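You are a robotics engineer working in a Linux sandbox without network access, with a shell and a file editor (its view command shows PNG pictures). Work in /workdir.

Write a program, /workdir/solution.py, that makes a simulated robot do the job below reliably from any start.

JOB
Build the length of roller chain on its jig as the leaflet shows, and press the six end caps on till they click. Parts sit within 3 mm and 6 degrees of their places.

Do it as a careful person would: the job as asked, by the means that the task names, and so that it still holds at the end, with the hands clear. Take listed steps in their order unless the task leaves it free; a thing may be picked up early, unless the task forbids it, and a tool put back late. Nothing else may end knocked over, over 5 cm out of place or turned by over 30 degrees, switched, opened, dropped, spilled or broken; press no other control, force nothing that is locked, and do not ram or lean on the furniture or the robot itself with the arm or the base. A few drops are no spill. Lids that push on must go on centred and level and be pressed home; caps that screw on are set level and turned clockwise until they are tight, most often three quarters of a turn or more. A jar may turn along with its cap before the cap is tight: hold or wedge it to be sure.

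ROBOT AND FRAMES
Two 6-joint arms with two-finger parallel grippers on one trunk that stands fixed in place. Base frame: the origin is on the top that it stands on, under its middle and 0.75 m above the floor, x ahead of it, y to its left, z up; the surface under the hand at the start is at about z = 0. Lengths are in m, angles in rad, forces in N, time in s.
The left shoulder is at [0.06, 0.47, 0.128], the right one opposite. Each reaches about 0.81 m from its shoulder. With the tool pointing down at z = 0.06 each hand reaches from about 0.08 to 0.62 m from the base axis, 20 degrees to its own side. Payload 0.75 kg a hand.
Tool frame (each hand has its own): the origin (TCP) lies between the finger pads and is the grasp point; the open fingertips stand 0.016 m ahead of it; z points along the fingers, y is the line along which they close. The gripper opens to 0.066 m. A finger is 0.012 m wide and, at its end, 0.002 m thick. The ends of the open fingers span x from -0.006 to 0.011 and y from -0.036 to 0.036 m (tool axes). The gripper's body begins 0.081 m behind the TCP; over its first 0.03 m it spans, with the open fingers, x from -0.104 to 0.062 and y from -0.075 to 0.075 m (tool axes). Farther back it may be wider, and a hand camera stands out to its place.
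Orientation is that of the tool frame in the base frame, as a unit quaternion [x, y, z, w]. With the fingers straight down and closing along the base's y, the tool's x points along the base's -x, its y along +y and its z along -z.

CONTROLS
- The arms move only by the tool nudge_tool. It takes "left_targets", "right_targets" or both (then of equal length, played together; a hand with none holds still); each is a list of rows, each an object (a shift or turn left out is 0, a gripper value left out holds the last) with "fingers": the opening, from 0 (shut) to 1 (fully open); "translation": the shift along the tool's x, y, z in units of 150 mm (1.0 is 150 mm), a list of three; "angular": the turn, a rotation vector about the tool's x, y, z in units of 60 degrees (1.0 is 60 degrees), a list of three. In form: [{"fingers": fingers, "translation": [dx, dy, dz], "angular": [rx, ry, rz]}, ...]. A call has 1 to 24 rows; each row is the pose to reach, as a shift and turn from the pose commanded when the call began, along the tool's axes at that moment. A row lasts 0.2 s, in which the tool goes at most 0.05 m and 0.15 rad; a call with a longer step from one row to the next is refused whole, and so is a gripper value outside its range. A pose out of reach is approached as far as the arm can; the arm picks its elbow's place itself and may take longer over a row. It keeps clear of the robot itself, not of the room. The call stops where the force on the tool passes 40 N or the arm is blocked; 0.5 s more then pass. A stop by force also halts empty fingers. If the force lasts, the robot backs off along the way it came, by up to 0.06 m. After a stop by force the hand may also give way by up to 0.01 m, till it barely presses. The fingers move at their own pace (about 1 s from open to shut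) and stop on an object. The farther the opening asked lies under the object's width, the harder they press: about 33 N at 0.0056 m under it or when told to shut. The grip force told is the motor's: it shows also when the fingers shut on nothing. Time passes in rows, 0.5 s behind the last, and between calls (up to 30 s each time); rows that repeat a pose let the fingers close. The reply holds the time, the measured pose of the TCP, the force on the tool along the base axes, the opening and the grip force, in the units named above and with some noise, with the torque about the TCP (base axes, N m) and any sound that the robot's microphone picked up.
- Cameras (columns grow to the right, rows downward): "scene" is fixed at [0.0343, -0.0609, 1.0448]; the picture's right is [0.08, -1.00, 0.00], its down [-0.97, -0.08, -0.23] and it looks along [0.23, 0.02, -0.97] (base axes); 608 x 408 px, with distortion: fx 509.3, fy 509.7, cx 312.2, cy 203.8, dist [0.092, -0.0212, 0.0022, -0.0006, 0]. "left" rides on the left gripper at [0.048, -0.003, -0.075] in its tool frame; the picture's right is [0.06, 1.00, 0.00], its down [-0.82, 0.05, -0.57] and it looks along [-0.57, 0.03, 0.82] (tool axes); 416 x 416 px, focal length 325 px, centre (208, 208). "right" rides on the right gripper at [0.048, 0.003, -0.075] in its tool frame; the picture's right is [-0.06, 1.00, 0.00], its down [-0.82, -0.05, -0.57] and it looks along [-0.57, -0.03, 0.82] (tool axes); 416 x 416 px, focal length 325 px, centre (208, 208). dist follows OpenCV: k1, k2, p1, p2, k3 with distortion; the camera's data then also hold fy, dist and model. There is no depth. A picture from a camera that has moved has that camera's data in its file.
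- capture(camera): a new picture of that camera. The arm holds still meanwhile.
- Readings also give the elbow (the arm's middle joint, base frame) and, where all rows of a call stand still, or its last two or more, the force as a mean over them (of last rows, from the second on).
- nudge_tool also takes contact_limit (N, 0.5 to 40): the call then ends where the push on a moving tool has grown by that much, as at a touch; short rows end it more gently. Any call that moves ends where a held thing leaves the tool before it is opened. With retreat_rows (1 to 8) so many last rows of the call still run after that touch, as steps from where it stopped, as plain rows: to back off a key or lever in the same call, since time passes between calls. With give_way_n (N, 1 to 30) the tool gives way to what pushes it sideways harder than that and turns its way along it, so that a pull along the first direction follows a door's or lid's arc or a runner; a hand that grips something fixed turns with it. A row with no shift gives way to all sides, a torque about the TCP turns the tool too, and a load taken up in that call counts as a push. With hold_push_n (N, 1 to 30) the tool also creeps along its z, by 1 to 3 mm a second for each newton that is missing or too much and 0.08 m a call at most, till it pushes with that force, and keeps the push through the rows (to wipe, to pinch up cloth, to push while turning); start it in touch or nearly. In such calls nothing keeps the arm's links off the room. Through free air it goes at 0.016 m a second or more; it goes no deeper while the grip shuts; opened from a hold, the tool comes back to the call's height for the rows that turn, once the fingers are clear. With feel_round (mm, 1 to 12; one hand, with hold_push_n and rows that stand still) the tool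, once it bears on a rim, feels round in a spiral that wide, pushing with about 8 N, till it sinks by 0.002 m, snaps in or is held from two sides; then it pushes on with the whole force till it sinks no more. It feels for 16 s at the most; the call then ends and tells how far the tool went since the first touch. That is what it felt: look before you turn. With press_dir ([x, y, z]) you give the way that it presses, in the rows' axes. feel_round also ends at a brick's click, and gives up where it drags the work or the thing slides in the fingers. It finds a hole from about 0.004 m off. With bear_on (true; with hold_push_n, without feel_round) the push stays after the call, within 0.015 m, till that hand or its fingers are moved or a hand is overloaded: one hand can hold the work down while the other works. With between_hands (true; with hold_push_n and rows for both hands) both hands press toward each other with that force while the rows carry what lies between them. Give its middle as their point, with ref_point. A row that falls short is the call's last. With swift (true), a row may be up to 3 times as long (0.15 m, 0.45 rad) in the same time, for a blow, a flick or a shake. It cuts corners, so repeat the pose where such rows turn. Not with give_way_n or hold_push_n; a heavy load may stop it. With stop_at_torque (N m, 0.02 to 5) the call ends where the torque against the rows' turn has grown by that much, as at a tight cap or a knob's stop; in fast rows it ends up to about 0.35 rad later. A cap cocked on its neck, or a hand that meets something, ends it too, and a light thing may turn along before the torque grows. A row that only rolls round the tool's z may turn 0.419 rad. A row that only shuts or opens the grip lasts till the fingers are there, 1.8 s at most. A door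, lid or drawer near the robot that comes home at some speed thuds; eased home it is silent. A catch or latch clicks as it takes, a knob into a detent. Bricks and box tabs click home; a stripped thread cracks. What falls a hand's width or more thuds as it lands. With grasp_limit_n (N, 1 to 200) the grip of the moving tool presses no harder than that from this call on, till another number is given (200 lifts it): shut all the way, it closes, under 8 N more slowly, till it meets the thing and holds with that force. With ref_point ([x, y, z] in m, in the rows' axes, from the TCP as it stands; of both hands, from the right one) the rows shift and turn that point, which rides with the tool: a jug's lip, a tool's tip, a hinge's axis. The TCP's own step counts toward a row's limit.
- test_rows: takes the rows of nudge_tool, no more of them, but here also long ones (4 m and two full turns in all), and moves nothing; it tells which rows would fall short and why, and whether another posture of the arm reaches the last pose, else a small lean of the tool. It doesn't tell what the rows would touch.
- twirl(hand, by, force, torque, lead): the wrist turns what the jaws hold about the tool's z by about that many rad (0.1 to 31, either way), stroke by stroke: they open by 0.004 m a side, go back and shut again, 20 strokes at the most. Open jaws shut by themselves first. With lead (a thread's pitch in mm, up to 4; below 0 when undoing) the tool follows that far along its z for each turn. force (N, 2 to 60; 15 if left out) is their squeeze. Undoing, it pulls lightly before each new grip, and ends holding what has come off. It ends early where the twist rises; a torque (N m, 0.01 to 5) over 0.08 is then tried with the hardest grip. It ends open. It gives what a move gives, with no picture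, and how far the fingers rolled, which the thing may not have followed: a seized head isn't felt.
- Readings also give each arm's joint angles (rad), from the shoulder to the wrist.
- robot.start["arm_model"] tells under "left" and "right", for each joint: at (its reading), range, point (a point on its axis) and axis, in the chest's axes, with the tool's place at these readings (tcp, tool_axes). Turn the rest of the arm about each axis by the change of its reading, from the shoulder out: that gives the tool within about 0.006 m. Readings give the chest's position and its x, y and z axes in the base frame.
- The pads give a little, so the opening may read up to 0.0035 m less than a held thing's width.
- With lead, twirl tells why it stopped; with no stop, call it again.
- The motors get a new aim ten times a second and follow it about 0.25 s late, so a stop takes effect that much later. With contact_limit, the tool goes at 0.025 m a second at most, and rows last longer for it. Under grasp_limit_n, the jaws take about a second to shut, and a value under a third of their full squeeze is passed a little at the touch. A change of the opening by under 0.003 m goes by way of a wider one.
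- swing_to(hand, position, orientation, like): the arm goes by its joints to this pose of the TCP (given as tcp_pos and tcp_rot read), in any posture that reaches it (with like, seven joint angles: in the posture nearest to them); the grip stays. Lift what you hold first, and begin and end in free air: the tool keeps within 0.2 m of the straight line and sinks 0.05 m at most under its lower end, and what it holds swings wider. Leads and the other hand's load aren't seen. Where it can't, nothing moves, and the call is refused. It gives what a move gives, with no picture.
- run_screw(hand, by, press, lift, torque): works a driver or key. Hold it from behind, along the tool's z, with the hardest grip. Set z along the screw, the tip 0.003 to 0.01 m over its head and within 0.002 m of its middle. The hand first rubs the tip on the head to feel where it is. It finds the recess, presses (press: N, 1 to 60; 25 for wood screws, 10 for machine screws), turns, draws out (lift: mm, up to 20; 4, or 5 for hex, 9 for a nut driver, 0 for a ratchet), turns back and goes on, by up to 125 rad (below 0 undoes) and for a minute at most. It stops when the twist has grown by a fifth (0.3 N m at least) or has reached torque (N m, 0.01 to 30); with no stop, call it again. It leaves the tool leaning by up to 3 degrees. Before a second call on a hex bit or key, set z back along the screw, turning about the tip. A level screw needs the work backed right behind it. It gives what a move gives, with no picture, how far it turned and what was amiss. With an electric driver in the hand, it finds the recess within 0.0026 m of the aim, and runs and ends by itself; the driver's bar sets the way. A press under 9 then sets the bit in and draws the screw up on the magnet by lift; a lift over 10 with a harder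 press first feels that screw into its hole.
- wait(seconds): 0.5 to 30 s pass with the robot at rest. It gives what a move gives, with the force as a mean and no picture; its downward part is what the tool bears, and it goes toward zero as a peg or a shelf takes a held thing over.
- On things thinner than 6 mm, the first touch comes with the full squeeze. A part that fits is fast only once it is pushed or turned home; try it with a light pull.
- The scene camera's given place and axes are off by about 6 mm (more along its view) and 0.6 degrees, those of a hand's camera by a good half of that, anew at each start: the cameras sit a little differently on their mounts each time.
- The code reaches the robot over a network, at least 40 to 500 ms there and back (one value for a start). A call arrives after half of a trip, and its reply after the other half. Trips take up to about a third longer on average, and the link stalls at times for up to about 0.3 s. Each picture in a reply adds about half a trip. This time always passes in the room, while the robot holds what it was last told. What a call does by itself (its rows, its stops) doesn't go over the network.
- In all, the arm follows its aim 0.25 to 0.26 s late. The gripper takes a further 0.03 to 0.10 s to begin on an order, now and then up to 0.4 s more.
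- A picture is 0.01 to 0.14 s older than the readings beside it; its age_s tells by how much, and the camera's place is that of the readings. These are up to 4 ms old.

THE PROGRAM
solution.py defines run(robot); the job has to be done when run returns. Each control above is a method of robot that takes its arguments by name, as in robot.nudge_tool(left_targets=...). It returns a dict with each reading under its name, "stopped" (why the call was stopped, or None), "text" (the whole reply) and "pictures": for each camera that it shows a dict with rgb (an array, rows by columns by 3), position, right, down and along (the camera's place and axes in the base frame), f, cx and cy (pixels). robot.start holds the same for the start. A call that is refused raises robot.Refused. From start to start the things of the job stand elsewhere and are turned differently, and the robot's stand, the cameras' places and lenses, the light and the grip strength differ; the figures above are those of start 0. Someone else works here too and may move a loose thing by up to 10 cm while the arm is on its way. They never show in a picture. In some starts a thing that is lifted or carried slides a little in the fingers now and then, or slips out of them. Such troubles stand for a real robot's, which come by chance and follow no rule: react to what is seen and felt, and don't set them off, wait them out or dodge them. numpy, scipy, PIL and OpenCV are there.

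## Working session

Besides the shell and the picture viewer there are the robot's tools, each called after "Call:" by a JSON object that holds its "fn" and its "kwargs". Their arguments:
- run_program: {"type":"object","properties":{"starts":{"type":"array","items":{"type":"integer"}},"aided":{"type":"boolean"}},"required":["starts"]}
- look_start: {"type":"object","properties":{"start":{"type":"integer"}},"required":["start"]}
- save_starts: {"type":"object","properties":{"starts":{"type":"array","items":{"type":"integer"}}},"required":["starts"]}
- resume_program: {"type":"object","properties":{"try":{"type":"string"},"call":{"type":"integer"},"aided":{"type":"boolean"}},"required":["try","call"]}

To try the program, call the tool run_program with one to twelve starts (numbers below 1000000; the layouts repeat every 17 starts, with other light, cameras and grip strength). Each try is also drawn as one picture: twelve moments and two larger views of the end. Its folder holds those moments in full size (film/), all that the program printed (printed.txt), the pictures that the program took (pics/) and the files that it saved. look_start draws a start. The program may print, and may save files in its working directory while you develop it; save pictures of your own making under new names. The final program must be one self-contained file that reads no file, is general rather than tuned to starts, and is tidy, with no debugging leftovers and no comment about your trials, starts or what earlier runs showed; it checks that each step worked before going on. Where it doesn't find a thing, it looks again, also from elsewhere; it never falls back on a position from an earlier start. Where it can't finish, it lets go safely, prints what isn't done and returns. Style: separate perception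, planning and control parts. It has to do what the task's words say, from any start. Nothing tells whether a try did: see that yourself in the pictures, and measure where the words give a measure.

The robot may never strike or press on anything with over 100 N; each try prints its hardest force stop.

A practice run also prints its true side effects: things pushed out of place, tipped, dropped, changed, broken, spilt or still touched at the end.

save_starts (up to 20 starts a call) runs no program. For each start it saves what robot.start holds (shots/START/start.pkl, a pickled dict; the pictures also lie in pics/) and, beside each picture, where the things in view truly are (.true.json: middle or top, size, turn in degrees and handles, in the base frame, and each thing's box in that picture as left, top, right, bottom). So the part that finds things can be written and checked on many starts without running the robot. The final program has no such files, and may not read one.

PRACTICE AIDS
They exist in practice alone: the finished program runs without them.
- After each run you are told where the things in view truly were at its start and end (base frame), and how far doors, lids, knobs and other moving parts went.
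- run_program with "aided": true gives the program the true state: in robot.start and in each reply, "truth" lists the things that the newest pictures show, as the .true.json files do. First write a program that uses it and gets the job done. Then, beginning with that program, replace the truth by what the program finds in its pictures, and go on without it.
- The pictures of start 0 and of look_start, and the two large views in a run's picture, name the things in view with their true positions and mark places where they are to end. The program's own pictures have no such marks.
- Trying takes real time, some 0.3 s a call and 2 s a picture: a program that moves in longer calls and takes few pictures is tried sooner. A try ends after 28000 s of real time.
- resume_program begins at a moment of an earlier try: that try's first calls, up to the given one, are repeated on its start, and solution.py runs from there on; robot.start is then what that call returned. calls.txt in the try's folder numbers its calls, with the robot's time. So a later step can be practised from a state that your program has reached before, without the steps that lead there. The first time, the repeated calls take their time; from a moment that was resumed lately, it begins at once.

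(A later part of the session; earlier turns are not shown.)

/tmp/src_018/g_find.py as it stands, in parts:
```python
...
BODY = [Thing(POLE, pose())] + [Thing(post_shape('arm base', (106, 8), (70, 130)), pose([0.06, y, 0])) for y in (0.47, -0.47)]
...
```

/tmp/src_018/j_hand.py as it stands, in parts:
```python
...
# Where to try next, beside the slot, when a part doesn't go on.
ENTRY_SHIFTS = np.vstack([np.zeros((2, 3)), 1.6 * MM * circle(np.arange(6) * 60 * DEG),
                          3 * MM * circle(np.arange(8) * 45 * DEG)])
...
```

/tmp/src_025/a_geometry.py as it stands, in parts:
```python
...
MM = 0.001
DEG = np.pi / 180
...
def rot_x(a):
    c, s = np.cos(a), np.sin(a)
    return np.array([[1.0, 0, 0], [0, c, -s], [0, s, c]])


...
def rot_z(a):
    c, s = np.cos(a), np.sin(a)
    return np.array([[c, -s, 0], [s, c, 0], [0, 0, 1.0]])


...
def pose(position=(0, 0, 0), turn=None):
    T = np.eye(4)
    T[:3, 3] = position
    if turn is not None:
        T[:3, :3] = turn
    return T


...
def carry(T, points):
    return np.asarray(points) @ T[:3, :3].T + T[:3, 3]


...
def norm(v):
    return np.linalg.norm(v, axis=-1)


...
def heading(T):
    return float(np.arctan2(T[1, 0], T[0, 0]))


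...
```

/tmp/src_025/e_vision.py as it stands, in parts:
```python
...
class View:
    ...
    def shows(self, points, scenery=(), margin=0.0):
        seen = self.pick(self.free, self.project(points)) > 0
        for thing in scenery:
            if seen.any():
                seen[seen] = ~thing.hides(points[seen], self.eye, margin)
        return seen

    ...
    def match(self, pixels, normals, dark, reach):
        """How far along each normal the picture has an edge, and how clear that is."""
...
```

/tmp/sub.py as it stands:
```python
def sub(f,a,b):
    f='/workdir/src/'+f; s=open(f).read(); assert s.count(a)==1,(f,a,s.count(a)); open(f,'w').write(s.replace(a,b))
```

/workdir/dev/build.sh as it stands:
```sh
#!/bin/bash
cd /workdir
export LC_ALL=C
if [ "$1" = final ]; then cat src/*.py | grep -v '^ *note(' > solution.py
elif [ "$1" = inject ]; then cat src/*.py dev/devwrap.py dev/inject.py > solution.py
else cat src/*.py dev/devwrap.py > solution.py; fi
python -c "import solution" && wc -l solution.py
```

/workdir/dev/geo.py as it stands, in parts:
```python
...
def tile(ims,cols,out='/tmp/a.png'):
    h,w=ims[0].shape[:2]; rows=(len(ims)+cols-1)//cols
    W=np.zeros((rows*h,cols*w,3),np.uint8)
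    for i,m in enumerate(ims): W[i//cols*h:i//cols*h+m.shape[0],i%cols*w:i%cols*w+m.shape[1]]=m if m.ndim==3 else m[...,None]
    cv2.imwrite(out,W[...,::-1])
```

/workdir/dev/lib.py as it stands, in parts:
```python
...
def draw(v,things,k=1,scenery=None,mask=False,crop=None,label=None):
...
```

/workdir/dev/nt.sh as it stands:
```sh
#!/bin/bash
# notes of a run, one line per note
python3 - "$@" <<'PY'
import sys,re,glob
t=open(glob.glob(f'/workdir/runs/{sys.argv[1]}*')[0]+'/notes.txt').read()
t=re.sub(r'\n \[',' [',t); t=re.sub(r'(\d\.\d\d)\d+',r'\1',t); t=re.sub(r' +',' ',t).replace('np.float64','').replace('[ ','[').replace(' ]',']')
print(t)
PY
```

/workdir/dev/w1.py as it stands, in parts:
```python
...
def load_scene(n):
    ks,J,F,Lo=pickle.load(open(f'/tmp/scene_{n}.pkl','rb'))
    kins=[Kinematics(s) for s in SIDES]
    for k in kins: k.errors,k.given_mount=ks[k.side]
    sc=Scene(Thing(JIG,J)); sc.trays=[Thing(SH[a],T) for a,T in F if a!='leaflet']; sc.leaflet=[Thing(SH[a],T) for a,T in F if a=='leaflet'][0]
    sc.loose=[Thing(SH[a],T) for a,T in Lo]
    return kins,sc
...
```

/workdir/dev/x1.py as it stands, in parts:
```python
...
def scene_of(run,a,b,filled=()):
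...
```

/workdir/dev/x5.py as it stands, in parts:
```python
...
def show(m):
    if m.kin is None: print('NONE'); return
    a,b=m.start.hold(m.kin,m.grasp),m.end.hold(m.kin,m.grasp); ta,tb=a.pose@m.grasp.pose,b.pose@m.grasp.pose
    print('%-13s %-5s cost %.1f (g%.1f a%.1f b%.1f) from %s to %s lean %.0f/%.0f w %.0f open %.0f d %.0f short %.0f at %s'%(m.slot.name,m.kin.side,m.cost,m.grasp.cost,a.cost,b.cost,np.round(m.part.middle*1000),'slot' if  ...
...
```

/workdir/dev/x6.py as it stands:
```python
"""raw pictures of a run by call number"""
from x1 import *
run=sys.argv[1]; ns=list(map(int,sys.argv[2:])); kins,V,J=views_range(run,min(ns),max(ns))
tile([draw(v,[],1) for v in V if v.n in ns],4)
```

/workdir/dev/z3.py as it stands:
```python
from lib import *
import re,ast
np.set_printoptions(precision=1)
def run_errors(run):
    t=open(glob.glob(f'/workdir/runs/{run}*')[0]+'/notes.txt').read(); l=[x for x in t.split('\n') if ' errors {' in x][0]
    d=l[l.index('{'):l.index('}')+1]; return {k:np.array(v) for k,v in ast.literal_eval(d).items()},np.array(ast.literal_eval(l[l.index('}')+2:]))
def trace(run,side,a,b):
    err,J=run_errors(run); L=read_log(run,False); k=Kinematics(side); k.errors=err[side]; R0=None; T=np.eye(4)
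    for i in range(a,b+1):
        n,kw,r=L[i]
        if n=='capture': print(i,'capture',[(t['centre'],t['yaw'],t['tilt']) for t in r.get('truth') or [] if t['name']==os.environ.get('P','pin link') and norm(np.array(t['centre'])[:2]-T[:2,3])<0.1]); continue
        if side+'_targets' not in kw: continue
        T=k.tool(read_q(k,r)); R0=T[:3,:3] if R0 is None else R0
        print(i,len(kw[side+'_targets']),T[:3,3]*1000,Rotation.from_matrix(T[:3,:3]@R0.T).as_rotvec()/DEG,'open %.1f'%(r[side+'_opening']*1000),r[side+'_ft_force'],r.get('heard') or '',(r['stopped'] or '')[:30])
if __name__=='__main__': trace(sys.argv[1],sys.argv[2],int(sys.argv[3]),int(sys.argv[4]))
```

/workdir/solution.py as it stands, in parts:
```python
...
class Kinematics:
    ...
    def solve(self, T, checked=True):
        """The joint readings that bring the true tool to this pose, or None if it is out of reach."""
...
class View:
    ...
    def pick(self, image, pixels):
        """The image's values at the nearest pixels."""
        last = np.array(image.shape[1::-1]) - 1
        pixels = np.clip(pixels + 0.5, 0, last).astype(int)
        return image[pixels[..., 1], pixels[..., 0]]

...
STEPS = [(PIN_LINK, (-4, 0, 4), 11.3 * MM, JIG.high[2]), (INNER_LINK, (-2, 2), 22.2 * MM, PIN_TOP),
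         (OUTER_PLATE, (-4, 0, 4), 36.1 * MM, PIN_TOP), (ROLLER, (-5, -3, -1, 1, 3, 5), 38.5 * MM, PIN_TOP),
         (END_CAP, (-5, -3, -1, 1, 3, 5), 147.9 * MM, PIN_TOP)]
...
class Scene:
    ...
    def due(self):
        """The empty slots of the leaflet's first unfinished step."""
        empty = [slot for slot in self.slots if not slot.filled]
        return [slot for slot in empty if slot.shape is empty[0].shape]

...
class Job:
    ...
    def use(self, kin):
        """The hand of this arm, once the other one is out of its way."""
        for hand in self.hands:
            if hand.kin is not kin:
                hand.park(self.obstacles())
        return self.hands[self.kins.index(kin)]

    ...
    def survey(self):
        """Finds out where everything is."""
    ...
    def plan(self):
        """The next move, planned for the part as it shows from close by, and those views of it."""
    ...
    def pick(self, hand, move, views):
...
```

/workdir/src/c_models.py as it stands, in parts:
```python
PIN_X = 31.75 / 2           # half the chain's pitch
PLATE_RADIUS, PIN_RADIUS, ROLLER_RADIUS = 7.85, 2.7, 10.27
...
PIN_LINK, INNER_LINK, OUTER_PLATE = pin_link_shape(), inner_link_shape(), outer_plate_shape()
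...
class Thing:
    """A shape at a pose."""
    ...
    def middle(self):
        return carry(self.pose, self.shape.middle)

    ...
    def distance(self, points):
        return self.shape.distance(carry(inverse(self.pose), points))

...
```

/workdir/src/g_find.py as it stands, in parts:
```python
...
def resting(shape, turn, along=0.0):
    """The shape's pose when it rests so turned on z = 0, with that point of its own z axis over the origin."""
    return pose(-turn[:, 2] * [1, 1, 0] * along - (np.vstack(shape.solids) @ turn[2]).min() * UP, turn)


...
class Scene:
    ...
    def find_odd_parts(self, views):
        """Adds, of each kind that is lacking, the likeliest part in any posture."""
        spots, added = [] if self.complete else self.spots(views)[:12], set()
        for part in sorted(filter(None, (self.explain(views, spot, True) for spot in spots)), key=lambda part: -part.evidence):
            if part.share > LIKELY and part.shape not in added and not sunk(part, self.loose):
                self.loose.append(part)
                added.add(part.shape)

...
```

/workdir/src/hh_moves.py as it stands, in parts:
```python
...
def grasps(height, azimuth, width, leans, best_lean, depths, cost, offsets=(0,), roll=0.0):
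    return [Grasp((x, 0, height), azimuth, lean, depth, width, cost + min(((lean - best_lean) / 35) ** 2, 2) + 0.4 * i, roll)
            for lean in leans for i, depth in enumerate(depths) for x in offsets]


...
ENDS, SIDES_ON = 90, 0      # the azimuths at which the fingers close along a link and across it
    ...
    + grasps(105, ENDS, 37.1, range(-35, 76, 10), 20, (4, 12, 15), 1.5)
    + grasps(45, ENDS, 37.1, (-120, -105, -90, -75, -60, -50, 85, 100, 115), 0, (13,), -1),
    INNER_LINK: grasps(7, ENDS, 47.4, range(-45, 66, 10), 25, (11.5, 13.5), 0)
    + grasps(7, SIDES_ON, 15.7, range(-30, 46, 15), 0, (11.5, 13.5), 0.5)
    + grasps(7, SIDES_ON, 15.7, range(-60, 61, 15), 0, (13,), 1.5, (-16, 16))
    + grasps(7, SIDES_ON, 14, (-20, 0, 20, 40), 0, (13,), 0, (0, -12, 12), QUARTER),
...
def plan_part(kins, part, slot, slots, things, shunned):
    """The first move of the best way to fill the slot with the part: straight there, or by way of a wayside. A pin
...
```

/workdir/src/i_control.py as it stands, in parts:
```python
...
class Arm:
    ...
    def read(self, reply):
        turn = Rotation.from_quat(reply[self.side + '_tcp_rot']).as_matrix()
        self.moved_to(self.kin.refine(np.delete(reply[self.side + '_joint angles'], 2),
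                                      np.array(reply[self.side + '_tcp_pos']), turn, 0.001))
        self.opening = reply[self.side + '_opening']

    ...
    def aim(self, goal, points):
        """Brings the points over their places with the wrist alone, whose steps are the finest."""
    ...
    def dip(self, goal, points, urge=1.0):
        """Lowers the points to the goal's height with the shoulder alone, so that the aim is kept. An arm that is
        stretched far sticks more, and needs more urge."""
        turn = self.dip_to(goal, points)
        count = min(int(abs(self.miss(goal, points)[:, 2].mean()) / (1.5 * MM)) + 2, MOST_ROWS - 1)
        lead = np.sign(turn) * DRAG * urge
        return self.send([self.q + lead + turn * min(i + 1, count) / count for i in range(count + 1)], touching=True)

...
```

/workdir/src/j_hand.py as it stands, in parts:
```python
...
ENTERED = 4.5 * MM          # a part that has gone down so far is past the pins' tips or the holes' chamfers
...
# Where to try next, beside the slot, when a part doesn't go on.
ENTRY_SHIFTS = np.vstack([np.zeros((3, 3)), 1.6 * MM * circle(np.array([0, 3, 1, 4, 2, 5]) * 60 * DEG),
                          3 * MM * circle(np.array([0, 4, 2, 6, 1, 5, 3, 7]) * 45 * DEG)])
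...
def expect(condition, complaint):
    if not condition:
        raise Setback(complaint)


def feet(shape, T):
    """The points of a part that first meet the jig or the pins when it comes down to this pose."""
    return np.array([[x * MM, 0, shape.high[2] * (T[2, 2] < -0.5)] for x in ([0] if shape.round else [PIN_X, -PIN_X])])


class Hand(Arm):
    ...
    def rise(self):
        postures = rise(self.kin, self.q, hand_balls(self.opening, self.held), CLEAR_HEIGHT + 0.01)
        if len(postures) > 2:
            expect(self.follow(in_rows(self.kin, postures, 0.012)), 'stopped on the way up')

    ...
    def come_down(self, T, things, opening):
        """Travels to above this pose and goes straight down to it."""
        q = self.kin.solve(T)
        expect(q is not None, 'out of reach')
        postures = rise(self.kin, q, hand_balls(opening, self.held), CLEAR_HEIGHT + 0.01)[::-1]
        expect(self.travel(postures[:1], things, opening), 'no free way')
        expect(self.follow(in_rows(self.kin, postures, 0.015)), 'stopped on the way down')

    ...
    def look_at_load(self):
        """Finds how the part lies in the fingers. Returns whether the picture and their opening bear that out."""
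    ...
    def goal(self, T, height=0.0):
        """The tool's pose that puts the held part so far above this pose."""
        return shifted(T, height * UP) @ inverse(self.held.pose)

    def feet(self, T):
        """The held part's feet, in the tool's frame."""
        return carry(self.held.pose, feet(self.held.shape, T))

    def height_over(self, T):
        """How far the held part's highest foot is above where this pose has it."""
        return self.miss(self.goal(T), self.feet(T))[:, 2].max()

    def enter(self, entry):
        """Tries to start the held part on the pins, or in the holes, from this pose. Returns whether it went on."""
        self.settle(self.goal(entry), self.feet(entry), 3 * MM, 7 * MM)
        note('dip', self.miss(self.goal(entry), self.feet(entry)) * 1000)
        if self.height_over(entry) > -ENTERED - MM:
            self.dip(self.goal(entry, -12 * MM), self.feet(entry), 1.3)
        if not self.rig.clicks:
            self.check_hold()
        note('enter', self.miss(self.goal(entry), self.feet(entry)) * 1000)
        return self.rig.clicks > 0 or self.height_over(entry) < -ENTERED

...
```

```bash
cd /workdir/dev; python z3.py 029_start196 left 197 231 2>&1 | cut -c1-200; grep -h "calibrated" ../runs/029_start196/notes.txt; python x6.py 029_start196 198 208 215 229 242 250 259 300 2>&1 | tail -2
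```

```text
197 10 [350.6  -5.2  80.3] [0. 0. 0.] open 55.0 [0.4, 0.0, 3.8]  
198 capture [([0.26, 0.0, 0.084], 90.0, 0), ([0.35, -0.01, 0.073], -9.0, 0)]
199 5 [350.7  -5.1  60.5] [-0.   0.1 -0.1] open 55.0 [0.7, -0.1, 3.4]  
200 6 [352.1  -4.9  53.3] [ 0.3 -0.3 -0. ] open 55.0 [1.1, -0.2, 4.1]  
201 2 [351.7  -5.2  53.6] [ 0.1 -0.1  0. ] open 55.0 [-1.7, 1.9, -0.4]  
202 6 [351.9  -4.5  48.7] [0.6 0.1 0.1] open 55.0 [-1.9, 2.6, 2.7]  
203 2 [351.9  -4.7  48.8] [ 0.5  0.1 -0. ] open 35.8 [-5.7, 6.5, 1.2]  
204 8 [351.9  -4.2  69.6] [1.3 0.2 0. ] open 35.8 [1.6, -1.7, -6.6]  
205 16 [352.2  -4.2 240.1] [ 1.7  0.5 -0. ] open 35.8 [5.4, -6.5, -1.5]  
206 24 [254.6 -52.6 245.8] [-0.2  0.3 98.1] open 35.7 [-0.4, 14.5, -6.5]  
207 12 [260.  -60.1  93.8] [ 0.6  0.  98.9] open 35.7 [-0.4, -1.2, 3.2]  
208 capture [([0.26, 0.0, 0.084], 90.0, 0), ([0.261, -0.063, 0.116], 96.0, 1)]
209 4 [260.1 -60.3  72.1] [ 0.5 -0.2 93.2] open 35.7 [1.0, -16.7, -3.3]  
210 3 [259.  -60.4  71.8] [ 0.3  0.  93.2] open 35.7 [0.9, -11.5, -3.9]  
211 2 [259.2 -61.6  72.1] [ 0.   0.3 93.1] open 35.7 [-0.7, -1.1, -0.3]  
212 2 [258.9 -61.6  71.8] [ 0.1  0.3 93.1] open 35.7 [0.5, -1.5, -1.5]  
213 8 [259.2 -61.5  68.6] [ 0.1 -0.1 93. ] open 35.7 [-0.6, -1.3, 4.5]  
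214 9 [259.  -61.9  68.6] [-0.  -0.8 92.8] open 35.7 [-1.6, 11.1, 7.4]  
215 capture [([0.26, 0.0, 0.084], 90.0, 0), ([0.26, -0.065, 0.091], 90.0, 1)]
216 5 [260.  -62.4  79.1] [-0.2 -1.1 92.9] open 35.7 [1.2, -4.7, -6.2]  
217 capture [([0.26, 0.0, 0.084], 90.0, 0), ([0.261, -0.065, 0.102], 90.0, 1)]
218 2 [258.2 -59.9  78.1] [ 0.1 -0.4 92.4] open 35.7 [0.3, -16.1, -3.0]  
219 4 [258.3 -61.3  77.3] [-0.6  0.4 92.6] open 35.7 [-0.5, -2.2, 2.2]  
220 2 [258.5 -61.4  77.4] [-0.6  0.3 92.5] open 35.7 [-0.1, -1.7, -2.9]  
221 2 [258.9 -61.9  78.1] [-1.1  0.6 92.8] open 35.7 [0.1, -3.2, -1.7]  
222 2 [258.1 -61.8  77.4] [-0.8  0.9 92.8] open 35.7 [0.5, -4.7, -4.0]  
223 2 [258.2 -61.8  77.6] [-0.8  0.9 92.8] open 35.7 [0.8, -3.6, -2.7]  
224 2 [258.2 -61.8  77.8] [-0.9  0.9 92.8] open 35.7 [0.5, -3.0, -2.3]  
225 2 [259.4 -61.8  79.6] [-1.4  0.5 92.9] open 35.7 [0.9, -2.5, -1.5]  
226 2 [258.7 -61.3  79.2] [-1.1  0.7 93.1] open 35.7 [0.0, 5.9, -3.2]  
227 13 [258.4 -61.   70. ] [-0.4  0.1 92.8] open 35.7 [-1.3, 6.2, 1.7]  
228 10 [259.  -61.   66.5] [-0.2 -0.2 92.7] open 35.7 [-0.4, 0.9, 2.5]  
229 capture [([0.26, 0.0, 0.084], 90.0, 0), ([0.26, -0.064, 0.089], 90.0, 0)]
230 5 [259.4 -61.2  78.7] [-0.3 -0.5 92.4] open 35.7 [1.0, -2.3, -6.5]  
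231 capture [([0.26, 0.0, 0.084], 90.0, 0), ([0.26, -0.064, 0.101], 90.0, 0)]
#117 calibrated 22 [np.float64(0.8706481495325643), np.float64(0.8979156605964584)] [260.5   2.7   0. ] -89.64889040422273
```

View /tmp/a.png

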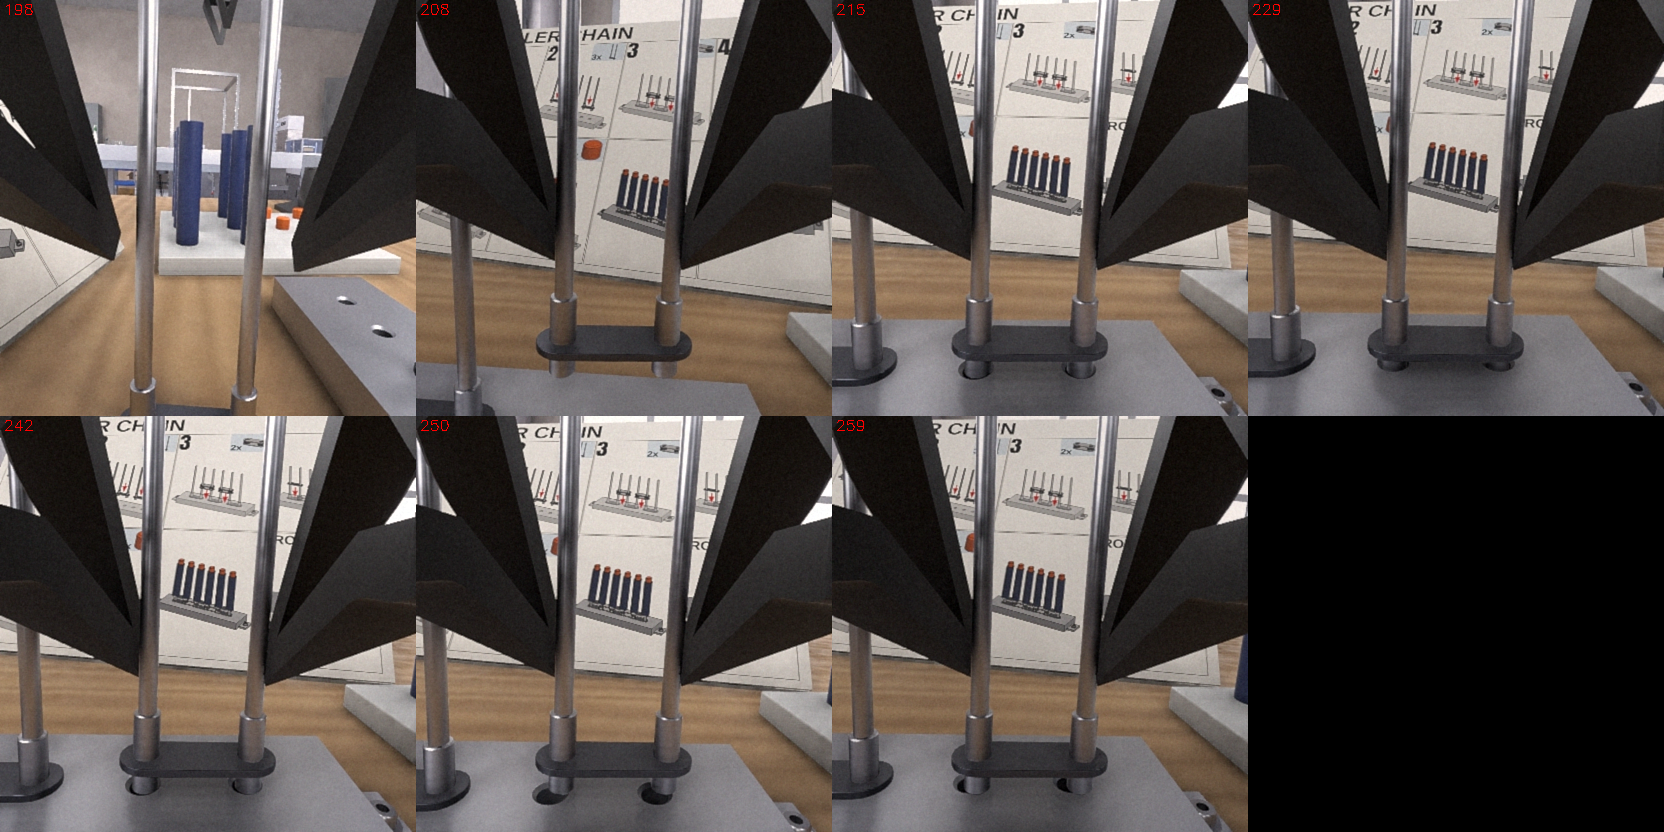

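```bash
cd /workdir; dev/nt.sh 029_start196 | awk -F'[# ]' '$2>=260 && $2<=385' | grep -E "dip|enter" | awk '{printf "%s | ", $0; if (/enter/) print ""}' | cut -c1-150; grep -n "depth" src/c_models.py src/g_find.py | head; grep -n "STEPS = " -A8 src/*.py | cut -c1-190; cd dev; python z3.py 029_start196 left 232 262 2>&1 | cut -c1-120
```

```text
#265 dip [[-0.4 -2.6 3.2] [-0.4 -2.6 2.9]] | #267 enter [[-0.2 -2.3 -1.6] [-0.2 -2.3 -1.7]] | 
#274 dip [[-0.1 -0.6 1.9] [-0.1 -0.6 1.6]] | #276 enter [[-0.7 -1.6 0.2] [-0.8 -1.6 0.]] | 
#283 dip [[0.6 0.2 -1.2] [0.5 0.2 -1.2]] | #285 enter [[0.8 -0.7 -1.6] [0.6 -0.7 -1.6]] | 
#292 dip [[-0.7 -0.3 0.5] [-0.5 -0.3 0.7]] | #294 enter [[-0.9 0.4 -1.5] [-0.7 0.4 -1.1]] | 
#304 dip [[0.2 -1.9 2.5] [0.5 -1.9 2.5]] | #306 enter [[0.7 -2.9 0.1] [1. -2.9 0.1]] | 
#317 dip [[0.2 -0.8 1.2] [0.2 -0.8 1.2]] | #319 enter [[0.8 -2.1 0.1] [0.7 -2.1 0.1]] | 
#333 dip [[0.4 -0.2 -0.3] [0.2 -0.2 -0.3]] | #335 enter [[0.3 -2.2 -1.6] [-0.1 -2.2 -1.6]] | 
#341 dip [[0.7 -1.4 -0.3] [0.7 -1.4 -0.1]] | #343 enter [[1. -3.7 0.5] [0.9 -3.7 0.8]] | 
#349 dip [[-0.3 -2.1 1.1] [-0. -2.1 1.]] | #351 enter [[-1.7 -2.7 -1.8] [-1.3 -2.7 -1.6]] | 
#358 dip [[1. -0.1 -0.4] [0.9 -0.1 -0.4]] | #360 enter [[1.8 -1.3 0.2] [1.6 -1.3 0.2]] | 
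#368 dip [[1. -0.1 1.1] [1. -0.1 1.1]] | #370 enter [[1.8 -0.8 -1.1] [1.7 -0.8 -1.1]] | 
#375 dip [[0.6 -1.2 -0.1] [0.5 -1.2 0.1]] | #377 enter [[1.1 -2.9 0.1] [0.8 -2.9 0.2]] | 
src/g_find.py:208:        self.depth = entry - T[2, 3]
src/g_find.py:339:        heights = np.arange(-1, slot.depth / MM + 4, 1.5) * MM
src/g_find.py:194:STEPS = [(PIN_LINK, (-4, 0, 4), 11.3 * MM, JIG.high[2]), (INNER_LINK, (-2, 2), 22.2 * MM, PIN_TOP),
src/g_find.py-195-         (OUTER_PLATE, (-4, 0, 4), 36.1 * MM, PIN_TOP), (ROLLER, (-5, -3, -1, 1, 3, 5), 38.5 * MM, PIN_TOP),
src/g_find.py-196-         (END_CAP, (-5, -3, -1, 1, 3, 5), 147.9 * MM, PIN_TOP)]
src/g_find.py-197-# The share of a part's edges that shows when it is on its seat, and that the chain without it does not mimic.
src/g_find.py-198-SEATED = {PIN_LINK: 0.4, INNER_LINK: 0.22, OUTER_PLATE: 0.36, ROLLER: 0.45, END_CAP: 0.45}
src/g_find.py-199-TABLE_HALF_WIDTH = 0.66
src/g_find.py-200-
src/g_find.py-201-
src/g_find.py-202-class Slot(Thing):
232 2 [257.8 -60.8  78.4] [0. 0. 0.] open 35.7 [0.6, -15.9, -2.9]  
233 4 [257.5 -62.   77.3] [-0.6  0.1 -0.1] open 35.7 [-0.1, -3.6, 1.0]  
234 2 [258.9 -61.2  78.4] [-0.3 -0.4 -0.1] open 35.7 [0.8, -0.6, -3.7]  
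235 2 [258.8 -61.3  78.7] [-0.4 -0.4 -0.1] open 35.7 [-0.3, -0.1, -2.4]  
236 2 [258.4 -63.   79.1] [-0.8 -0.3 -0.4] open 35.7 [0.6, -10.7, -0.7]  
237 2 [258.3 -62.5  78.4] [-0.7 -0.3 -0.4] open 35.7 [1.6, -12.5, -2.9]  
238 2 [258.3 -62.4  78.5] [-0.7 -0.3 -0.4] open 35.7 [0.7, -9.4, -3.6]  
239 2 [258.3 -62.4  78.9] [-0.7 -0.3 -0.3] open 35.7 [0.7, -3.7, -4.1]  
240 13 [257.9 -62.4  73.5] [-0.3 -0.  -0.5] open 35.7 [0.0, 5.9, 1.2]  
241 12 [259.2 -62.1  69. ] [ 0.1 -0.  -0.3] open 35.7 [-0.8, 3.9, 4.7]  
242 capture [([0.26, 0.0, 0.084], 90.0, 0), ([0.26, -0.065, 0.091], 90.0, 1)]
243 5 [259.3 -62.9  83.5] [-0.2  0.  -0.3] open 35.7 [1.2, -1.8, -6.2]  
244 capture [([0.26, 0.0, 0.084], 90.0, 0), ([0.26, -0.066, 0.106], 90.0, 0)]
245 2 [260.6 -60.   78.8] [-0.2 -0.  -0.1] open 35.7 [0.9, -12.5, -2.8]  
246 4 [259.8 -61.5  80.6] [-0.7 -0.4 -0. ] open 35.7 [-0.2, 6.4, 1.3]  
247 2 [260.3 -62.2  81.2] [-0.7 -0.7 -0.2] open 35.7 [-0.4, -0.3, -3.5]  
248 14 [260.1 -62.2  70.6] [ 0.1 -0.5 -0.1] open 35.7 [0.0, 9.3, 1.6]  
249 10 [260.6 -64.1  70.4] [-0.1 -0.8  0.2] open 35.7 [-0.6, 3.0, 5.2]  
250 capture [([0.26, 0.0, 0.084], 90.0, 0), ([0.261, -0.067, 0.093], 90.0, 1)]
251 5 [260.7 -65.2  85.1] [-0.4 -0.9  0.3] open 35.7 [1.5, -1.6, -6.0]  
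252 capture [([0.26, 0.0, 0.084], 90.0, 0), ([0.261, -0.068, 0.108], 90.0, 0)]
253 3 [258.1 -60.9  79.5] [-0.2 -0.4  0.1] open 35.7 [1.7, -15.5, -3.1]  
254 4 [257.4 -60.8  77. ] [-0.4 -0.2  0. ] open 35.7 [0.9, -9.2, -1.4]  
255 2 [257.4 -61.4  77.2] [-0.5 -0.2 -0.1] open 35.7 [-0.1, 2.9, -3.5]  
256 2 [257.3 -61.7  77.4] [-0.6 -0.2 -0.1] open 35.7 [-0.3, 1.8, -3.1]  
257 12 [256.7 -62.5  72.5] [-0.4 -0.  -0.3] open 35.7 [0.6, 0.8, 2.3]  
258 12 [256.1 -63.3  70.1] [-0.4 -0.2 -0.6] open 35.7 [-1.6, 12.4, 6.2]  
259 capture [([0.26, 0.0, 0.084], 90.0, 0), ([0.257, -0.066, 0.093], 89.0, 0)]
260 5 [256.1 -63.8  84.3] [-0.8 -0.2 -0.5] open 35.7 [0.8, -3.3, -7.2]  
261 capture [([0.26, 0.0, 0.084], 90.0, 0), ([0.257, -0.066, 0.107], 90.0, 0)]
262 3 [259.4 -58.   77.1] [ 0.1  0.1 -0.3] open 35.7 [0.9, -13.7, -3.7]  
```

```bash
cd /workdir/dev; cat > c3.py <<'EOF'
import glob,re,sys,subprocess,collections
import numpy as np
st=collections.defaultdict(list); hi=collections.defaultdict(lambda:[0,0,0,0]); fails=collections.defaultdict(list)
for run in sorted(sum([glob.glob('/workdir/runs/%s_*'%a) for a in sys.argv[1:]],[])):
    try: t=open(run+'/notes.txt').read()
    except: continue
    t=re.sub(r'\n \[',' [',t)
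    for blk in t.split(' MOVE ')[1:]:
        m=re.match(r'([a-z ]+) (\d) (left|right)',blk); name=m[1]
        num=lambda l: np.array(list(map(float,re.findall(r'-?\d+\.\d*',l.split(' ',2)[2])))).reshape(-1,3)
        dips=[num(l) for l in blk.split('\n') if re.match(r'#\d+ dip',l)]; ent=[num(l) for l in blk.split('\n') if re.match(r'#\d+ enter',l)]
        if not ent: continue
        st[name].append(len(ent))
        if len(ent)>4: print(run[-12:],m[0],len(ent),'mean miss',np.round(np.mean([d.mean(0) for d in dips],0),1),np.round(np.mean([d.mean(0) for d in ent],0),1))
        for d,e in zip(dips,ent):
            h=d[:,2].max()>1; ok=e[:,2].max()<-4.5; hi[name][2*h]+=1; hi[name][2*h+1]+=ok
            if not ok: fails[name].append(round(e[:,2].max()))
for n,v in st.items(): print(n,sorted(collections.Counter(v).items()),'low %d ok %d high %d ok %d'%tuple(hi[n]),sorted(collections.Counter(fails[n]).items()))
EOF
python c3.py 022 024 025 029
```

```text
Traceback (most recent call last):
  File "/workdir/dev/c3.py", line 11, in <module>
    dips=[num(l) for l in blk.split('\n') if re.match(r'#\d+ dip',l)]; ent=[num(l) for l in blk.split('\n') if re.match(r'#\d+ enter',l)]
                                                                            ~~~^^^
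  File "/workdir/dev/c3.py", line 10, in <lambda>
    num=lambda l: np.array(list(map(float,re.findall(r'-?\d+\.\d*',l.split(' ',2)[2])))).reshape(-1,3)
                  ~~~~~~~~~~~~~~~~~~~~~~~~~~~~~~~~~~~~~~~~~~~~~~~~~~~~~~~~~~~~~~~~~~~~~~~~~~~~~~^^^^^^
ValueError: cannot reshape array of size 8 into shape (3)
```

```bash
cd /workdir/dev; sed -i "s/l.split(' ',2)\[2\]))))/l[l.index('[['):l.index(']]')]))))/" c3.py; python c3.py 022 024 025 029 2>&1 | tail -20 | cut -c1-250
```

```text
022_start138 inner link 1 left 9 mean miss [ 0.2 -0.4  0. ] [ 0.2 -1.3 -2.7]
024_start153 inner link 1 left 14 mean miss [ 0.  -0.3  0.5] [ 0.3 -1.4 -2.3]
024_start154 end cap 3 right 8 mean miss [ 0.8  1.  -2.4] [ 3.   2.8 -3.4]
024_start156 inner link 1 left 6 mean miss [ 0.2 -0.6 -0.2] [-0.2 -1.4 -3.4]
024_start163 roller 5 right 5 mean miss [-0.   0.3 -1.7] [ 0.1  1.9 -2.7]
025_start171 pin link 1 left 9 mean miss [ 0.4 -0.4  0.7] [ 0.8 -0.7 -2.7]
025_start184 roller 3 right 5 mean miss [ 0.1 -0.   0.3] [ 1.5  1.2 -2.4]
029_start196 pin link 3 left 17 mean miss [ 0.1 -0.9  0.6] [ 0.2 -1.8 -0.9]
pin link [(1, 147), (2, 3), (3, 1), (4, 1), (9, 1), (17, 1)] low 171 ok 152 high 15 ok 1 [(-4, 4), (-3, 1), (-2, 9), (-1, 6), (0, 12), (1, 1)]
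inner link [(1, 86), (3, 2), (6, 1), (9, 1), (14, 1)] low 108 ok 89 high 13 ok 2 [(-4, 3), (-3, 8), (-2, 12), (-1, 4), (0, 3)]
outer plate [(1, 126), (2, 4), (3, 1)] low 136 ok 131 high 1 ok 0 [(-4, 2), (1, 4)]
roller [(1, 237), (2, 18), (3, 5), (4, 2), (5, 2)] low 299 ok 260 high 7 ok 4 [(-4, 15), (-3, 4), (-2, 7), (-1, 5), (0, 6), (1, 4), (2, 1)]
end cap [(1, 246), (2, 7), (3, 2), (4, 2), (8, 1)] low 278 ok 257 high 4 ok 1 [(-4, 13), (-3, 2), (-2, 7), (-1, 1), (0, 1)]
```

```bash
cd /workdir/src; cat > /tmp/e1.py <<'EOF'
exec(open('/tmp/sub.py').read())
sub('j_hand.py','''        if self.height_over(entry) > -ENTERED - MM:
            self.dip(self.goal(entry, -12 * MM), self.feet(entry), 1.3)
''','''        before = np.inf
        for urge in (1.3, 1.6, 1.9):        # for as long as it gets on
            height = self.height_over(entry)
            if not -ENTERED - MM < height < before - MM:
                break
            if height > 0.7 * MM:
                self.aim(self.goal(entry), self.feet(entry))
            self.dip(self.goal(entry, -12 * MM), self.feet(entry), urge)
            before = height
''')
sub('j_hand.py','np.zeros((3, 3)), 1.6','np.zeros((2, 3)), 1.6')
EOF
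python /tmp/e1.py; cd ..; dev/build.sh >/dev/null; dev/nt.sh 029_start198 | grep -E "MOVE|SETBACK|INJECT|inject|found|heard|!!" | cut -c1-170; dev/nt.sh 029_start189 | grep -E "MOVE pin|SETBACK|INJECT|inject|found|!!" | cut -c1-170; cd dev; cat > c4.py <<'EOF'
from x5 import *
kins,V,sc=scene_of('029_start198',258,365,(0,1))
print([(t.shape.name,np.round(t.middle*1000),round(heading(t.pose)/DEG)) for t in sc.things if norm(t.middle[:2]-[0.42,0.02])<0.25])
tile([draw(v,[t for t in sc.things if t.shape is PIN_LINK],1) for v in V if v.shows(np.array([[0.419,0.016,0.006]]))[0]][:4],4)
EOF
python c4.py 2>&1 | tail -5 | cut -c1-600
```

```text
#120 found [3, 1, 3, 6, 6] 2
#153 found [3, 2, 3, 6, 6] 2
#158 MOVE pin link 1 left 0.6 [81. 301.5 71.7] slot w 37.1 lean 25 at [0. 0. 60.] deep 12.0
#197 MOVE pin link 2 left 0.7 [345.4 93.4 72.7] slot w 37.1 lean 55 at [0. 0. 45.] deep 4.0
#236 MOVE pin link 3 left 0.8 [409. 88.2 72.8] slot w 37.1 lean 35 at [0. 0. 45.] deep 12.0
#251 INJECT pin link [402.6 89.3 140.9]
#252 heard thud
#253 SETBACK injected drop
#256 !! stopped in row 9 (left hand): the held thing left the tool; the commanded pose is now the measured one []
#256 heard thud
#256 SETBACK stopped on the way
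#331 found [0, 2, 3, 6, 6] 2
#365 found [1, 2, 3, 6, 6] 2
#375 SETBACK no pin link is found within reach
#451 found [1, 2, 3, 6, 6] 2
#461 SETBACK no pin link is found within reach
#533 found [1, 2, 3, 6, 6] 2
#543 SETBACK no pin link is found within reach
#619 found [1, 2, 3, 6, 6] 2
#630 SETBACK no pin link is found within reach
#114 found [2, 2, 3, 6, 6] 2
#147 found [3, 2, 3, 6, 6] 2
#156 MOVE pin link 1 left 1.0 [161. 291.2 72.6] slot w 37.1 lean 50 at [0. 0. 45.] deep 13.00
#194 MOVE pin link 2 left 5.0 [503.9 122. 4.7] [103.8 122.7 8.2] w 37.1 lean 105 at [0. 0. 45.] deep 13.00
#217 INJECT pin link [474.2 134.3 49.1]
#219 SETBACK injected drop
#294 found [1, 2, 3, 6, 6] 2
#326 found [1, 2, 3, 6, 6] 2
#372 found [2, 2, 3, 6, 6] 2
#382 MOVE pin link 3 right 0.1 [352. -99.7 73.3] slot w 37.1 lean 35 at [0. 0. 60.] deep 4.0
#410 SETBACK no pin link is found within reach
#483 found [0, 2, 3, 6, 6] 2
#517 found [0, 2, 3, 6, 6] 2
#565 found [0, 2, 3, 6, 6] 2
#637 SETBACK no pin link is found within reach
#709 found [0, 2, 3, 6, 6] 2
#741 found [1, 2, 3, 6, 6] 2
#757 MOVE pin link 2 left 5.2 [505.1 127.4 4.9] [103.8 122.7 8.2] w 37.1 lean 105 at [0. 0. 45.] deep 13.00
#791 MOVE pin link 2 right 1.0 [141. 58.7 4.9] slot w 37.1 lean 50 at [0. 0. 45.] deep 13.00
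#901 !! stopped in row 9 (right hand): the held thing left the tool; the commanded pose is now the measured one []
#901 INJECT inner link [150.2 -96.7 120.9]
#903 SETBACK injected drop
#983 found [0, 1, 3, 6, 6] 2
[('jig', array([261.,   1.,  10.]), -90), ('leaflet', array([596.,  78.,  92.]), -90), ('pin link', array([261.,  65.,  84.]), -90), ('pin link', array([261.,   1.,  84.]), -90)]
```

View /tmp/a.png

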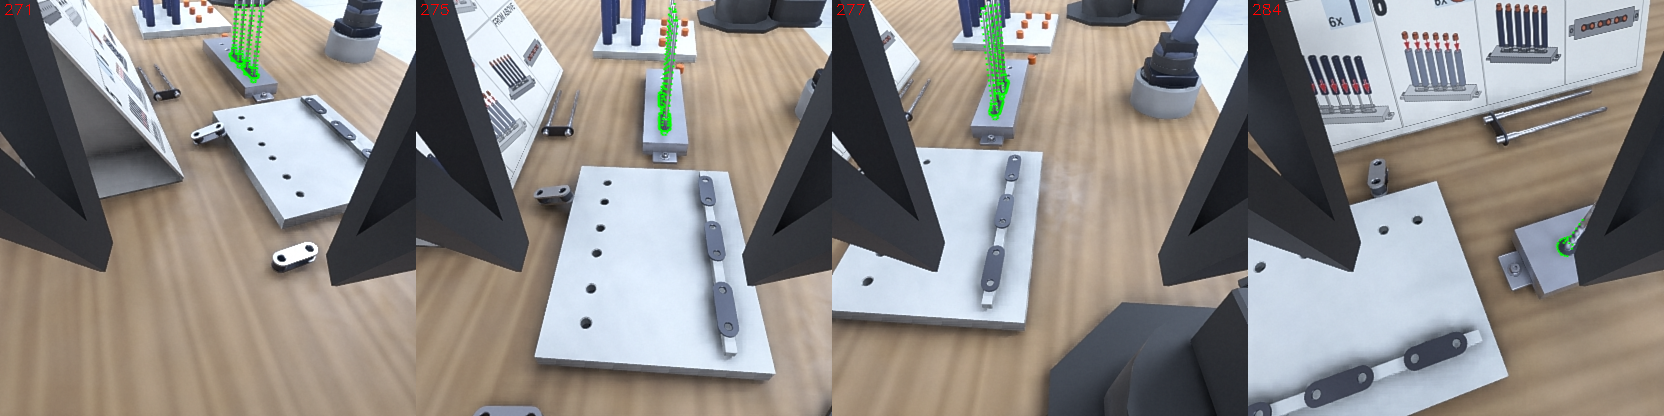

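```bash
cd /workdir/dev; cat m1.py; grep -n "^PIN_LINK" -A6 ../src/c_models.py | cut -c1-180; sed -n '/^def in_hand/,/^$/p' ../src/g_find.py
```

```text
"""Monte Carlo: a part is moved by 5-10 cm; is there still a plan?"""
from x5 import *
R=np.random.default_rng(int(sys.argv[1]))
for n in list(range(102,119))*3:
    for k,reps in ((0,2),(1,5),(3,1),(4,2)):
      for _ in range(reps):
        kins,sc=load_scene(n); shape=STEPS[k][0]; order=[x[0] for x in STEPS]
        for s in sc.slots: s.filled=order.index(s.shape)<k
        sc.loose=[p for p in sc.loose if order.index(p.shape)>=k]
        c=[p for p in sc.loose if p.shape is shape and abs(p.pose[2,2])>0.95]
        if not c: continue
        p=c[R.integers(len(c))]; others=[t for t in sc.things if t is not p and t not in BODY[1:]]; z0=floor_height(p.middle[None],sc.fixtures)[0]
        for _ in range(200):
            T=shifted(p.pose,R.uniform(0.05,0.1)*circle(np.array(R.uniform(0,7)))); pts=carry(T,shape.corners)
            if np.abs(floor_height(pts,sc.fixtures)-z0).max()>0.002 or T[0,3]<0 or abs(T[1,3]-sc.jig.pose[1,3])>0.62 or np.hypot(T[0,3]-0.06,abs(T[1,3])-0.47)<0.1: continue
            b=carry(T,shape.balls[:,:3]); b=b[b[:,2]>T[2,3]+0.003]; r=shape.high[1]
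            if min(t.distance(b).min() for t in others if not (t in sc.trays and z0>0.005))>r+0.006: break
        else: continue
        p.pose=T; slots=sorted(sc.due,key=lambda s:s.middle[1]); parts=sorted((q for q in sc.loose if q.shape is shape),key=lambda q:q.middle[1]); slot=slots[min(parts.index(p),len(slots)-1)]
        t=time.time(); m=plan_part(kins,p,slot,sc.slots,sc.things,[])
        near=sorted((t.distance(carry(T,shape.middle)[None]+0.004*UP)[0],t.shape.name) for t in sc.things if t is not p and not (t in sc.trays and z0>0.005))[0]
        print(n,shape.name.replace(' ','_'),'cost %.1f'%m.cost,np.round(p.middle*1000),'yaw %.0f'%(heading(T)/DEG),'near %s %.0f'%(near[1],near[0]*1000),'%.0fs'%(time.time()-t),flush=True)
127:PIN_LINK, INNER_LINK, OUTER_PLATE = pin_link_shape(), inner_link_shape(), outer_plate_shape()
128-ROLLER, END_CAP = roller_shape(), end_cap_shape()
129-JIG, PLATE_TRAY, ROLLER_TRAY, LEAFLET = jig_shape(), plate_tray_shape(), roller_tray_shape(), leaflet_shape()
130-SHAFTS = {PIN_LINK: shaft_shape(PIN_RADIUS, PIN_X, -PIN_X), ROLLER: shaft_shape(ROLLER_RADIUS, 0)}
131-POLE = post_shape('pole', (66, 28), (48, 75), (22, 1000))
132-
133-
def in_hand(view, held, pinch):
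    """The held part as the view shows it, in the tool's frame. It may have slid between the fingers. That it has
    turned there is believed only if the view shows it clearly, since a part that is seen end on may seem so anyway."""
    def slides(half, step):
        return grid(steps(half, step), [0], steps(half, step)) @ view.tool[:3, :3].T
```

```bash
cd /workdir/dev; sed -n '/^def in_hand/,/^class\|^STEPS\|^# ==/p' ../src/g_find.py | head -40; cat > c5.py <<'EOF'
"""Monte Carlo: a pin link lies anywhere on the table; is there a plan?"""
from x5 import *
R=np.random.default_rng(int(sys.argv[1])); res=[]
for n in list(range(102,119))*int(sys.argv[2]):
    kins,sc=load_scene(n); shape=PIN_LINK
    sc.slots[0].filled=sc.slots[1].filled=True
    sc.loose=[p for p in sc.loose if p.shape is not shape]
    others=[t for t in sc.things if t not in BODY[1:]]
    for _ in range(2000):
        T=pose([R.uniform(0.12,0.52),R.uniform(-0.2,0.45),0],rot_z(R.uniform(0,7)))@resting(shape,rot_x(92.2*DEG),shape.middle[2])
        b=carry(T,shape.balls[:,:3])
        if min(t.distance(b).min() for t in others+BODY[1:])>0.008: break
    p=Thing(shape,T); sc.loose.append(p)
    t=time.time(); m=plan_part(kins,p,sc.slots[2],[],sc.things,[])
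    near=sorted((t.distance(b).min(),t.shape.name) for t in sc.things if t is not p)[0]
    res.append(m.cost)
    if m.cost>9 or m.grasp.width<0.01: print(n,'cost %.1f'%m.cost,m.grasp and round(m.grasp.width*1000),m.grasp and round(np.arccos(-m.grasp.pose[2,2])/DEG),np.round(p.middle*1000),'pins to %.0f'%(np.arctan2(T[1,2],T[0,2])/DEG),'near %s %.0f'%(near[1],near[0]*1000),'%.0fs'%(time.time()-t),flush=True)
print(len(res),np.isinf(res).sum())
EOF
time timeout 550 python c5.py 1 2 2>&1 | tail -30 | cut -c1-200
```

```text
def in_hand(view, held, pinch):
    """The held part as the view shows it, in the tool's frame. It may have slid between the fingers. That it has
    turned there is believed only if the view shows it clearly, since a part that is seen end on may seem so anyway."""
    def slides(half, step):
        return grid(steps(half, step), [0], steps(half, step)) @ view.tool[:3, :3].T

    def fitted(part):
        fit([view], [Guess(part, [1.5 * MM, 0.5 * MM, 1.5 * MM, 0.015, 0.03, 0.06], about)], (7, 5, 3, 2, 1.5))
        part.share, amount = support([view], part)
        part.evidence = (part.share - 0.2) * amount
        return part

    def sought(poses, shifts):
        return [fitted(part) for _, part in search([view], held.shape, poses, shifts, 2.5)[:3]]

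    expected = view.tool @ held.pose
    about = view.tool @ pose(pinch, frame_along([0, 1, 0], held.pose[:3, 2] + 0.01 * UP))
    same = fitted(Thing(held.shape, expected))
    slid = sought([shifted(expected, slide) for slide in slides(12 * MM, 4 * MM)], slides(2.4 * MM, 1.2 * MM))
    turned = sought([about @ pose(turn=rot_y(turn)) @ inverse(about) @ expected for turn in steps(28, 2) * DEG],
                    slides(12 * MM, 1.2 * MM))
    best = max([same] + slid, key=lambda part: part.share + 0.04 * (part is same) - 0.005 * norm(part.middle - same.middle) / MM)
    best = max([best] + [part for part in turned if part.share > best.share + 0.1 and part.evidence > best.evidence],
               key=lambda part: part.share)
    best.pose = inverse(view.tool) @ best.pose
    return best


# ======================================================================================================
34 0
real	0m35.348s
user	0m35.451s
sys	0m0.083s
```

```bash
cd /workdir/dev; grep -n "^PIN_X\|PIN_RADIUS" ../src/*.py | head -3 | cut -c1-160; (timeout 400 python c5.py 2 10 > /tmp/o1.txt 2>&1 &); cat > c4.py <<'EOF'
from x5 import *
kins,V,sc=scene_of('029_start198',258,365,(0,1))
sc.find_odd_parts(V)
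p=[t for t in sc.loose if t.shape is PIN_LINK][0]
print(p.middle*1000,p.pose[:3,2],sc.leaflet.distance(carry(p.pose,PIN_LINK.balls[:,:3])).min())
pickle.dump(p.pose,open('/tmp/p198.pkl','wb'))
t=time.time(); show(plan_part(kins,p,sc.slots[2],sc.slots,sc.things,[])); print(time.time()-t)
EOF
python c4.py 2>&1 | tail -5 | cut -c1-300; sleep 150; cat /tmp/o1.txt
```

```text
../src/c_models.py:3:PIN_X = 31.75 / 2           # half the chain's pitch
../src/c_models.py:4:PLATE_RADIUS, PIN_RADIUS, ROLLER_RADIUS = 7.85, 2.7, 10.27
../src/c_models.py:16:        shape.add_rod(x, 0, PIN_RADIUS, collar_top, top - 2, 16, weight=0.7)
[419.5  15.4   5.8] [ 0. -1. -0.] 0.010233559826728137
NONE
41.08486247062683
104 cost 13.5 37 55 [185. 406.   5.] pins to -111 near arm base 18 18s
107 cost 9.1 37 50 [223. 401.   5.] pins to -98 near inner link 45 9s
170 0
```

```bash
cd /workdir/src; cat > /tmp/e1.py <<'EOF'
exec(open('/tmp/sub.py').read())
sub('hh_moves.py','''85, 100, 115), 0, (13,), -1),
''','''85, 100, 115), 0, (13,), -1)
    + [grasp for azimuth in (ENDS - 18, ENDS, ENDS + 18)        # by one pin, where it lies close to something
       for grasp in grasps(60, azimuth, 2 * PIN_RADIUS, (-130, -115, -100, -80, 80, 100, 115, 130), 0, (13,), 1, (-PIN_X, PIN_X))],
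''')
EOF
python /tmp/e1.py; cd ..; dev/build.sh > /dev/null; cd dev;  python c4.py 2>&1 | tail -5 | cut -c1-300
```

```text
[419.5  15.4   5.8] [ 0. -1. -0.] 0.010233559826728137
pin link 3    left  cost 7.1 (g3.0 a0.1 b0.0) from [420.  15.   6.] to [104. -63.   8.] lean 8/8 w 5 open 23 d 13 short 0 at [-15.9   0.   60. ]
4.84944748878479
```

```bash
cd /workdir; for n in 187 188 190 191 192 195 197 201 203; do echo "== $n"; dev/nt.sh 029_start$n | grep -B1 -E "SETBACK" | grep -v "INJECT\|injected\|^--\|heard" | cut -c1-230; done
```

```text
== 187
#483 settled [0.5 1.6 6.8]
#483 SETBACK the fingers do not get down to the inner link
#594 in hand 0.74 [-0.7 -0.1 4.1 -0.6 4.4 -0.1]
#594 SETBACK the inner link lies badly in the fingers
#990 in hand 0.43 [-10.9 0.4 -4.7 0.1 -0.2 -1.6]
#1006 SETBACK something has moved: outer plate
== 188
#745 !! stopped in row 7 (right hand): the held thing left the tool; the commanded pose is now the measured one []
#745 SETBACK stopped on the way up
== 190
#274 !! stopped in row 9 (left hand): the held thing left the tool; the commanded pose is now the measured one []
#274 SETBACK stopped while lifting
#404 !! stopped in row 9 (left hand): the held thing left the tool; the commanded pose is now the measured one []
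#404 SETBACK stopped on the way up
== 191
== 192
== 195
#262 !! stopped in row 8 (left hand): the held thing left the tool; the commanded pose is now the measured one []
#262 SETBACK stopped while lifting
#883 MOVE roller 1 left 1.4 [218.5 -121.6 70.8] slot w 20.5 lean 25 at [0. 0. 96.] deep 4.0
#883 SETBACK out of reach
#1058 MOVE roller 3 left 2.2 [206.7 -184.1 71.6] slot w 20.5 lean 45 at [0. 0. 96.] deep 4.0
#1058 SETBACK out of reach
== 197
== 201
== 203
#392 close 0.63 0.03 64 [-0. 0.1 -0. 0.2 0.1 0.1]
#392 SETBACK the inner link is not as it seemed
#680 !! stopped in row 8 (right hand): the held thing left the tool; the commanded pose is now the measured one []
#680 SETBACK stopped on the way up
```

```bash
cd /workdir/src; cat > /tmp/e1.py <<'EOF'
exec(open('/tmp/sub.py').read())
sub('j_hand.py','''        q = self.kin.solve(T)
        expect(q is not None, 'out of reach')
        postures = rise(self.kin, q, hand_balls''','''        postures = rise(self.kin, self.kin.solve(T, False), hand_balls''')
EOF
python /tmp/e1.py; cd ..; cat > dev/nearbase.py <<'EOF'


def _build(self):
    if self.scene is None: self.survey()
    sc = self.scene
    part = min(sc.loose, key=lambda p: norm(p.middle[:2] - [0.06, 0.47]))
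    order = [s[0] for s in STEPS]
    for s in sc.slots: s.filled = s.checked = order.index(s.shape) < order.index(part.shape)
    self.latest = part, sc.due[0]
    move, views = self.plan()
    hand = self.use(move.kin)
    hold = move.start.hold(move.kin, move.grasp)
    print(part.shape.name, move.part.middle * 1000, 'cost %.1f open %.0f' % (move.cost, hold.opening * 1000), round(np.arccos(-move.grasp.pose[2, 2]) / DEG), carry(move.grasp.pose, move.grasp.pinch) * 1000)
    self.pick(hand, move, views)
    hand.rise(); print('PICKED', hand.look_at_load())
Job.build = _build
MOST_SETBACKS = 2
EOF
export LC_ALL=C; cat src/*.py dev/devwrap.py dev/nearbase.py > solution.py; python -c "import solution" 2>&1 | tail -1 | cut -c1-200
```

```text
(no output)
```

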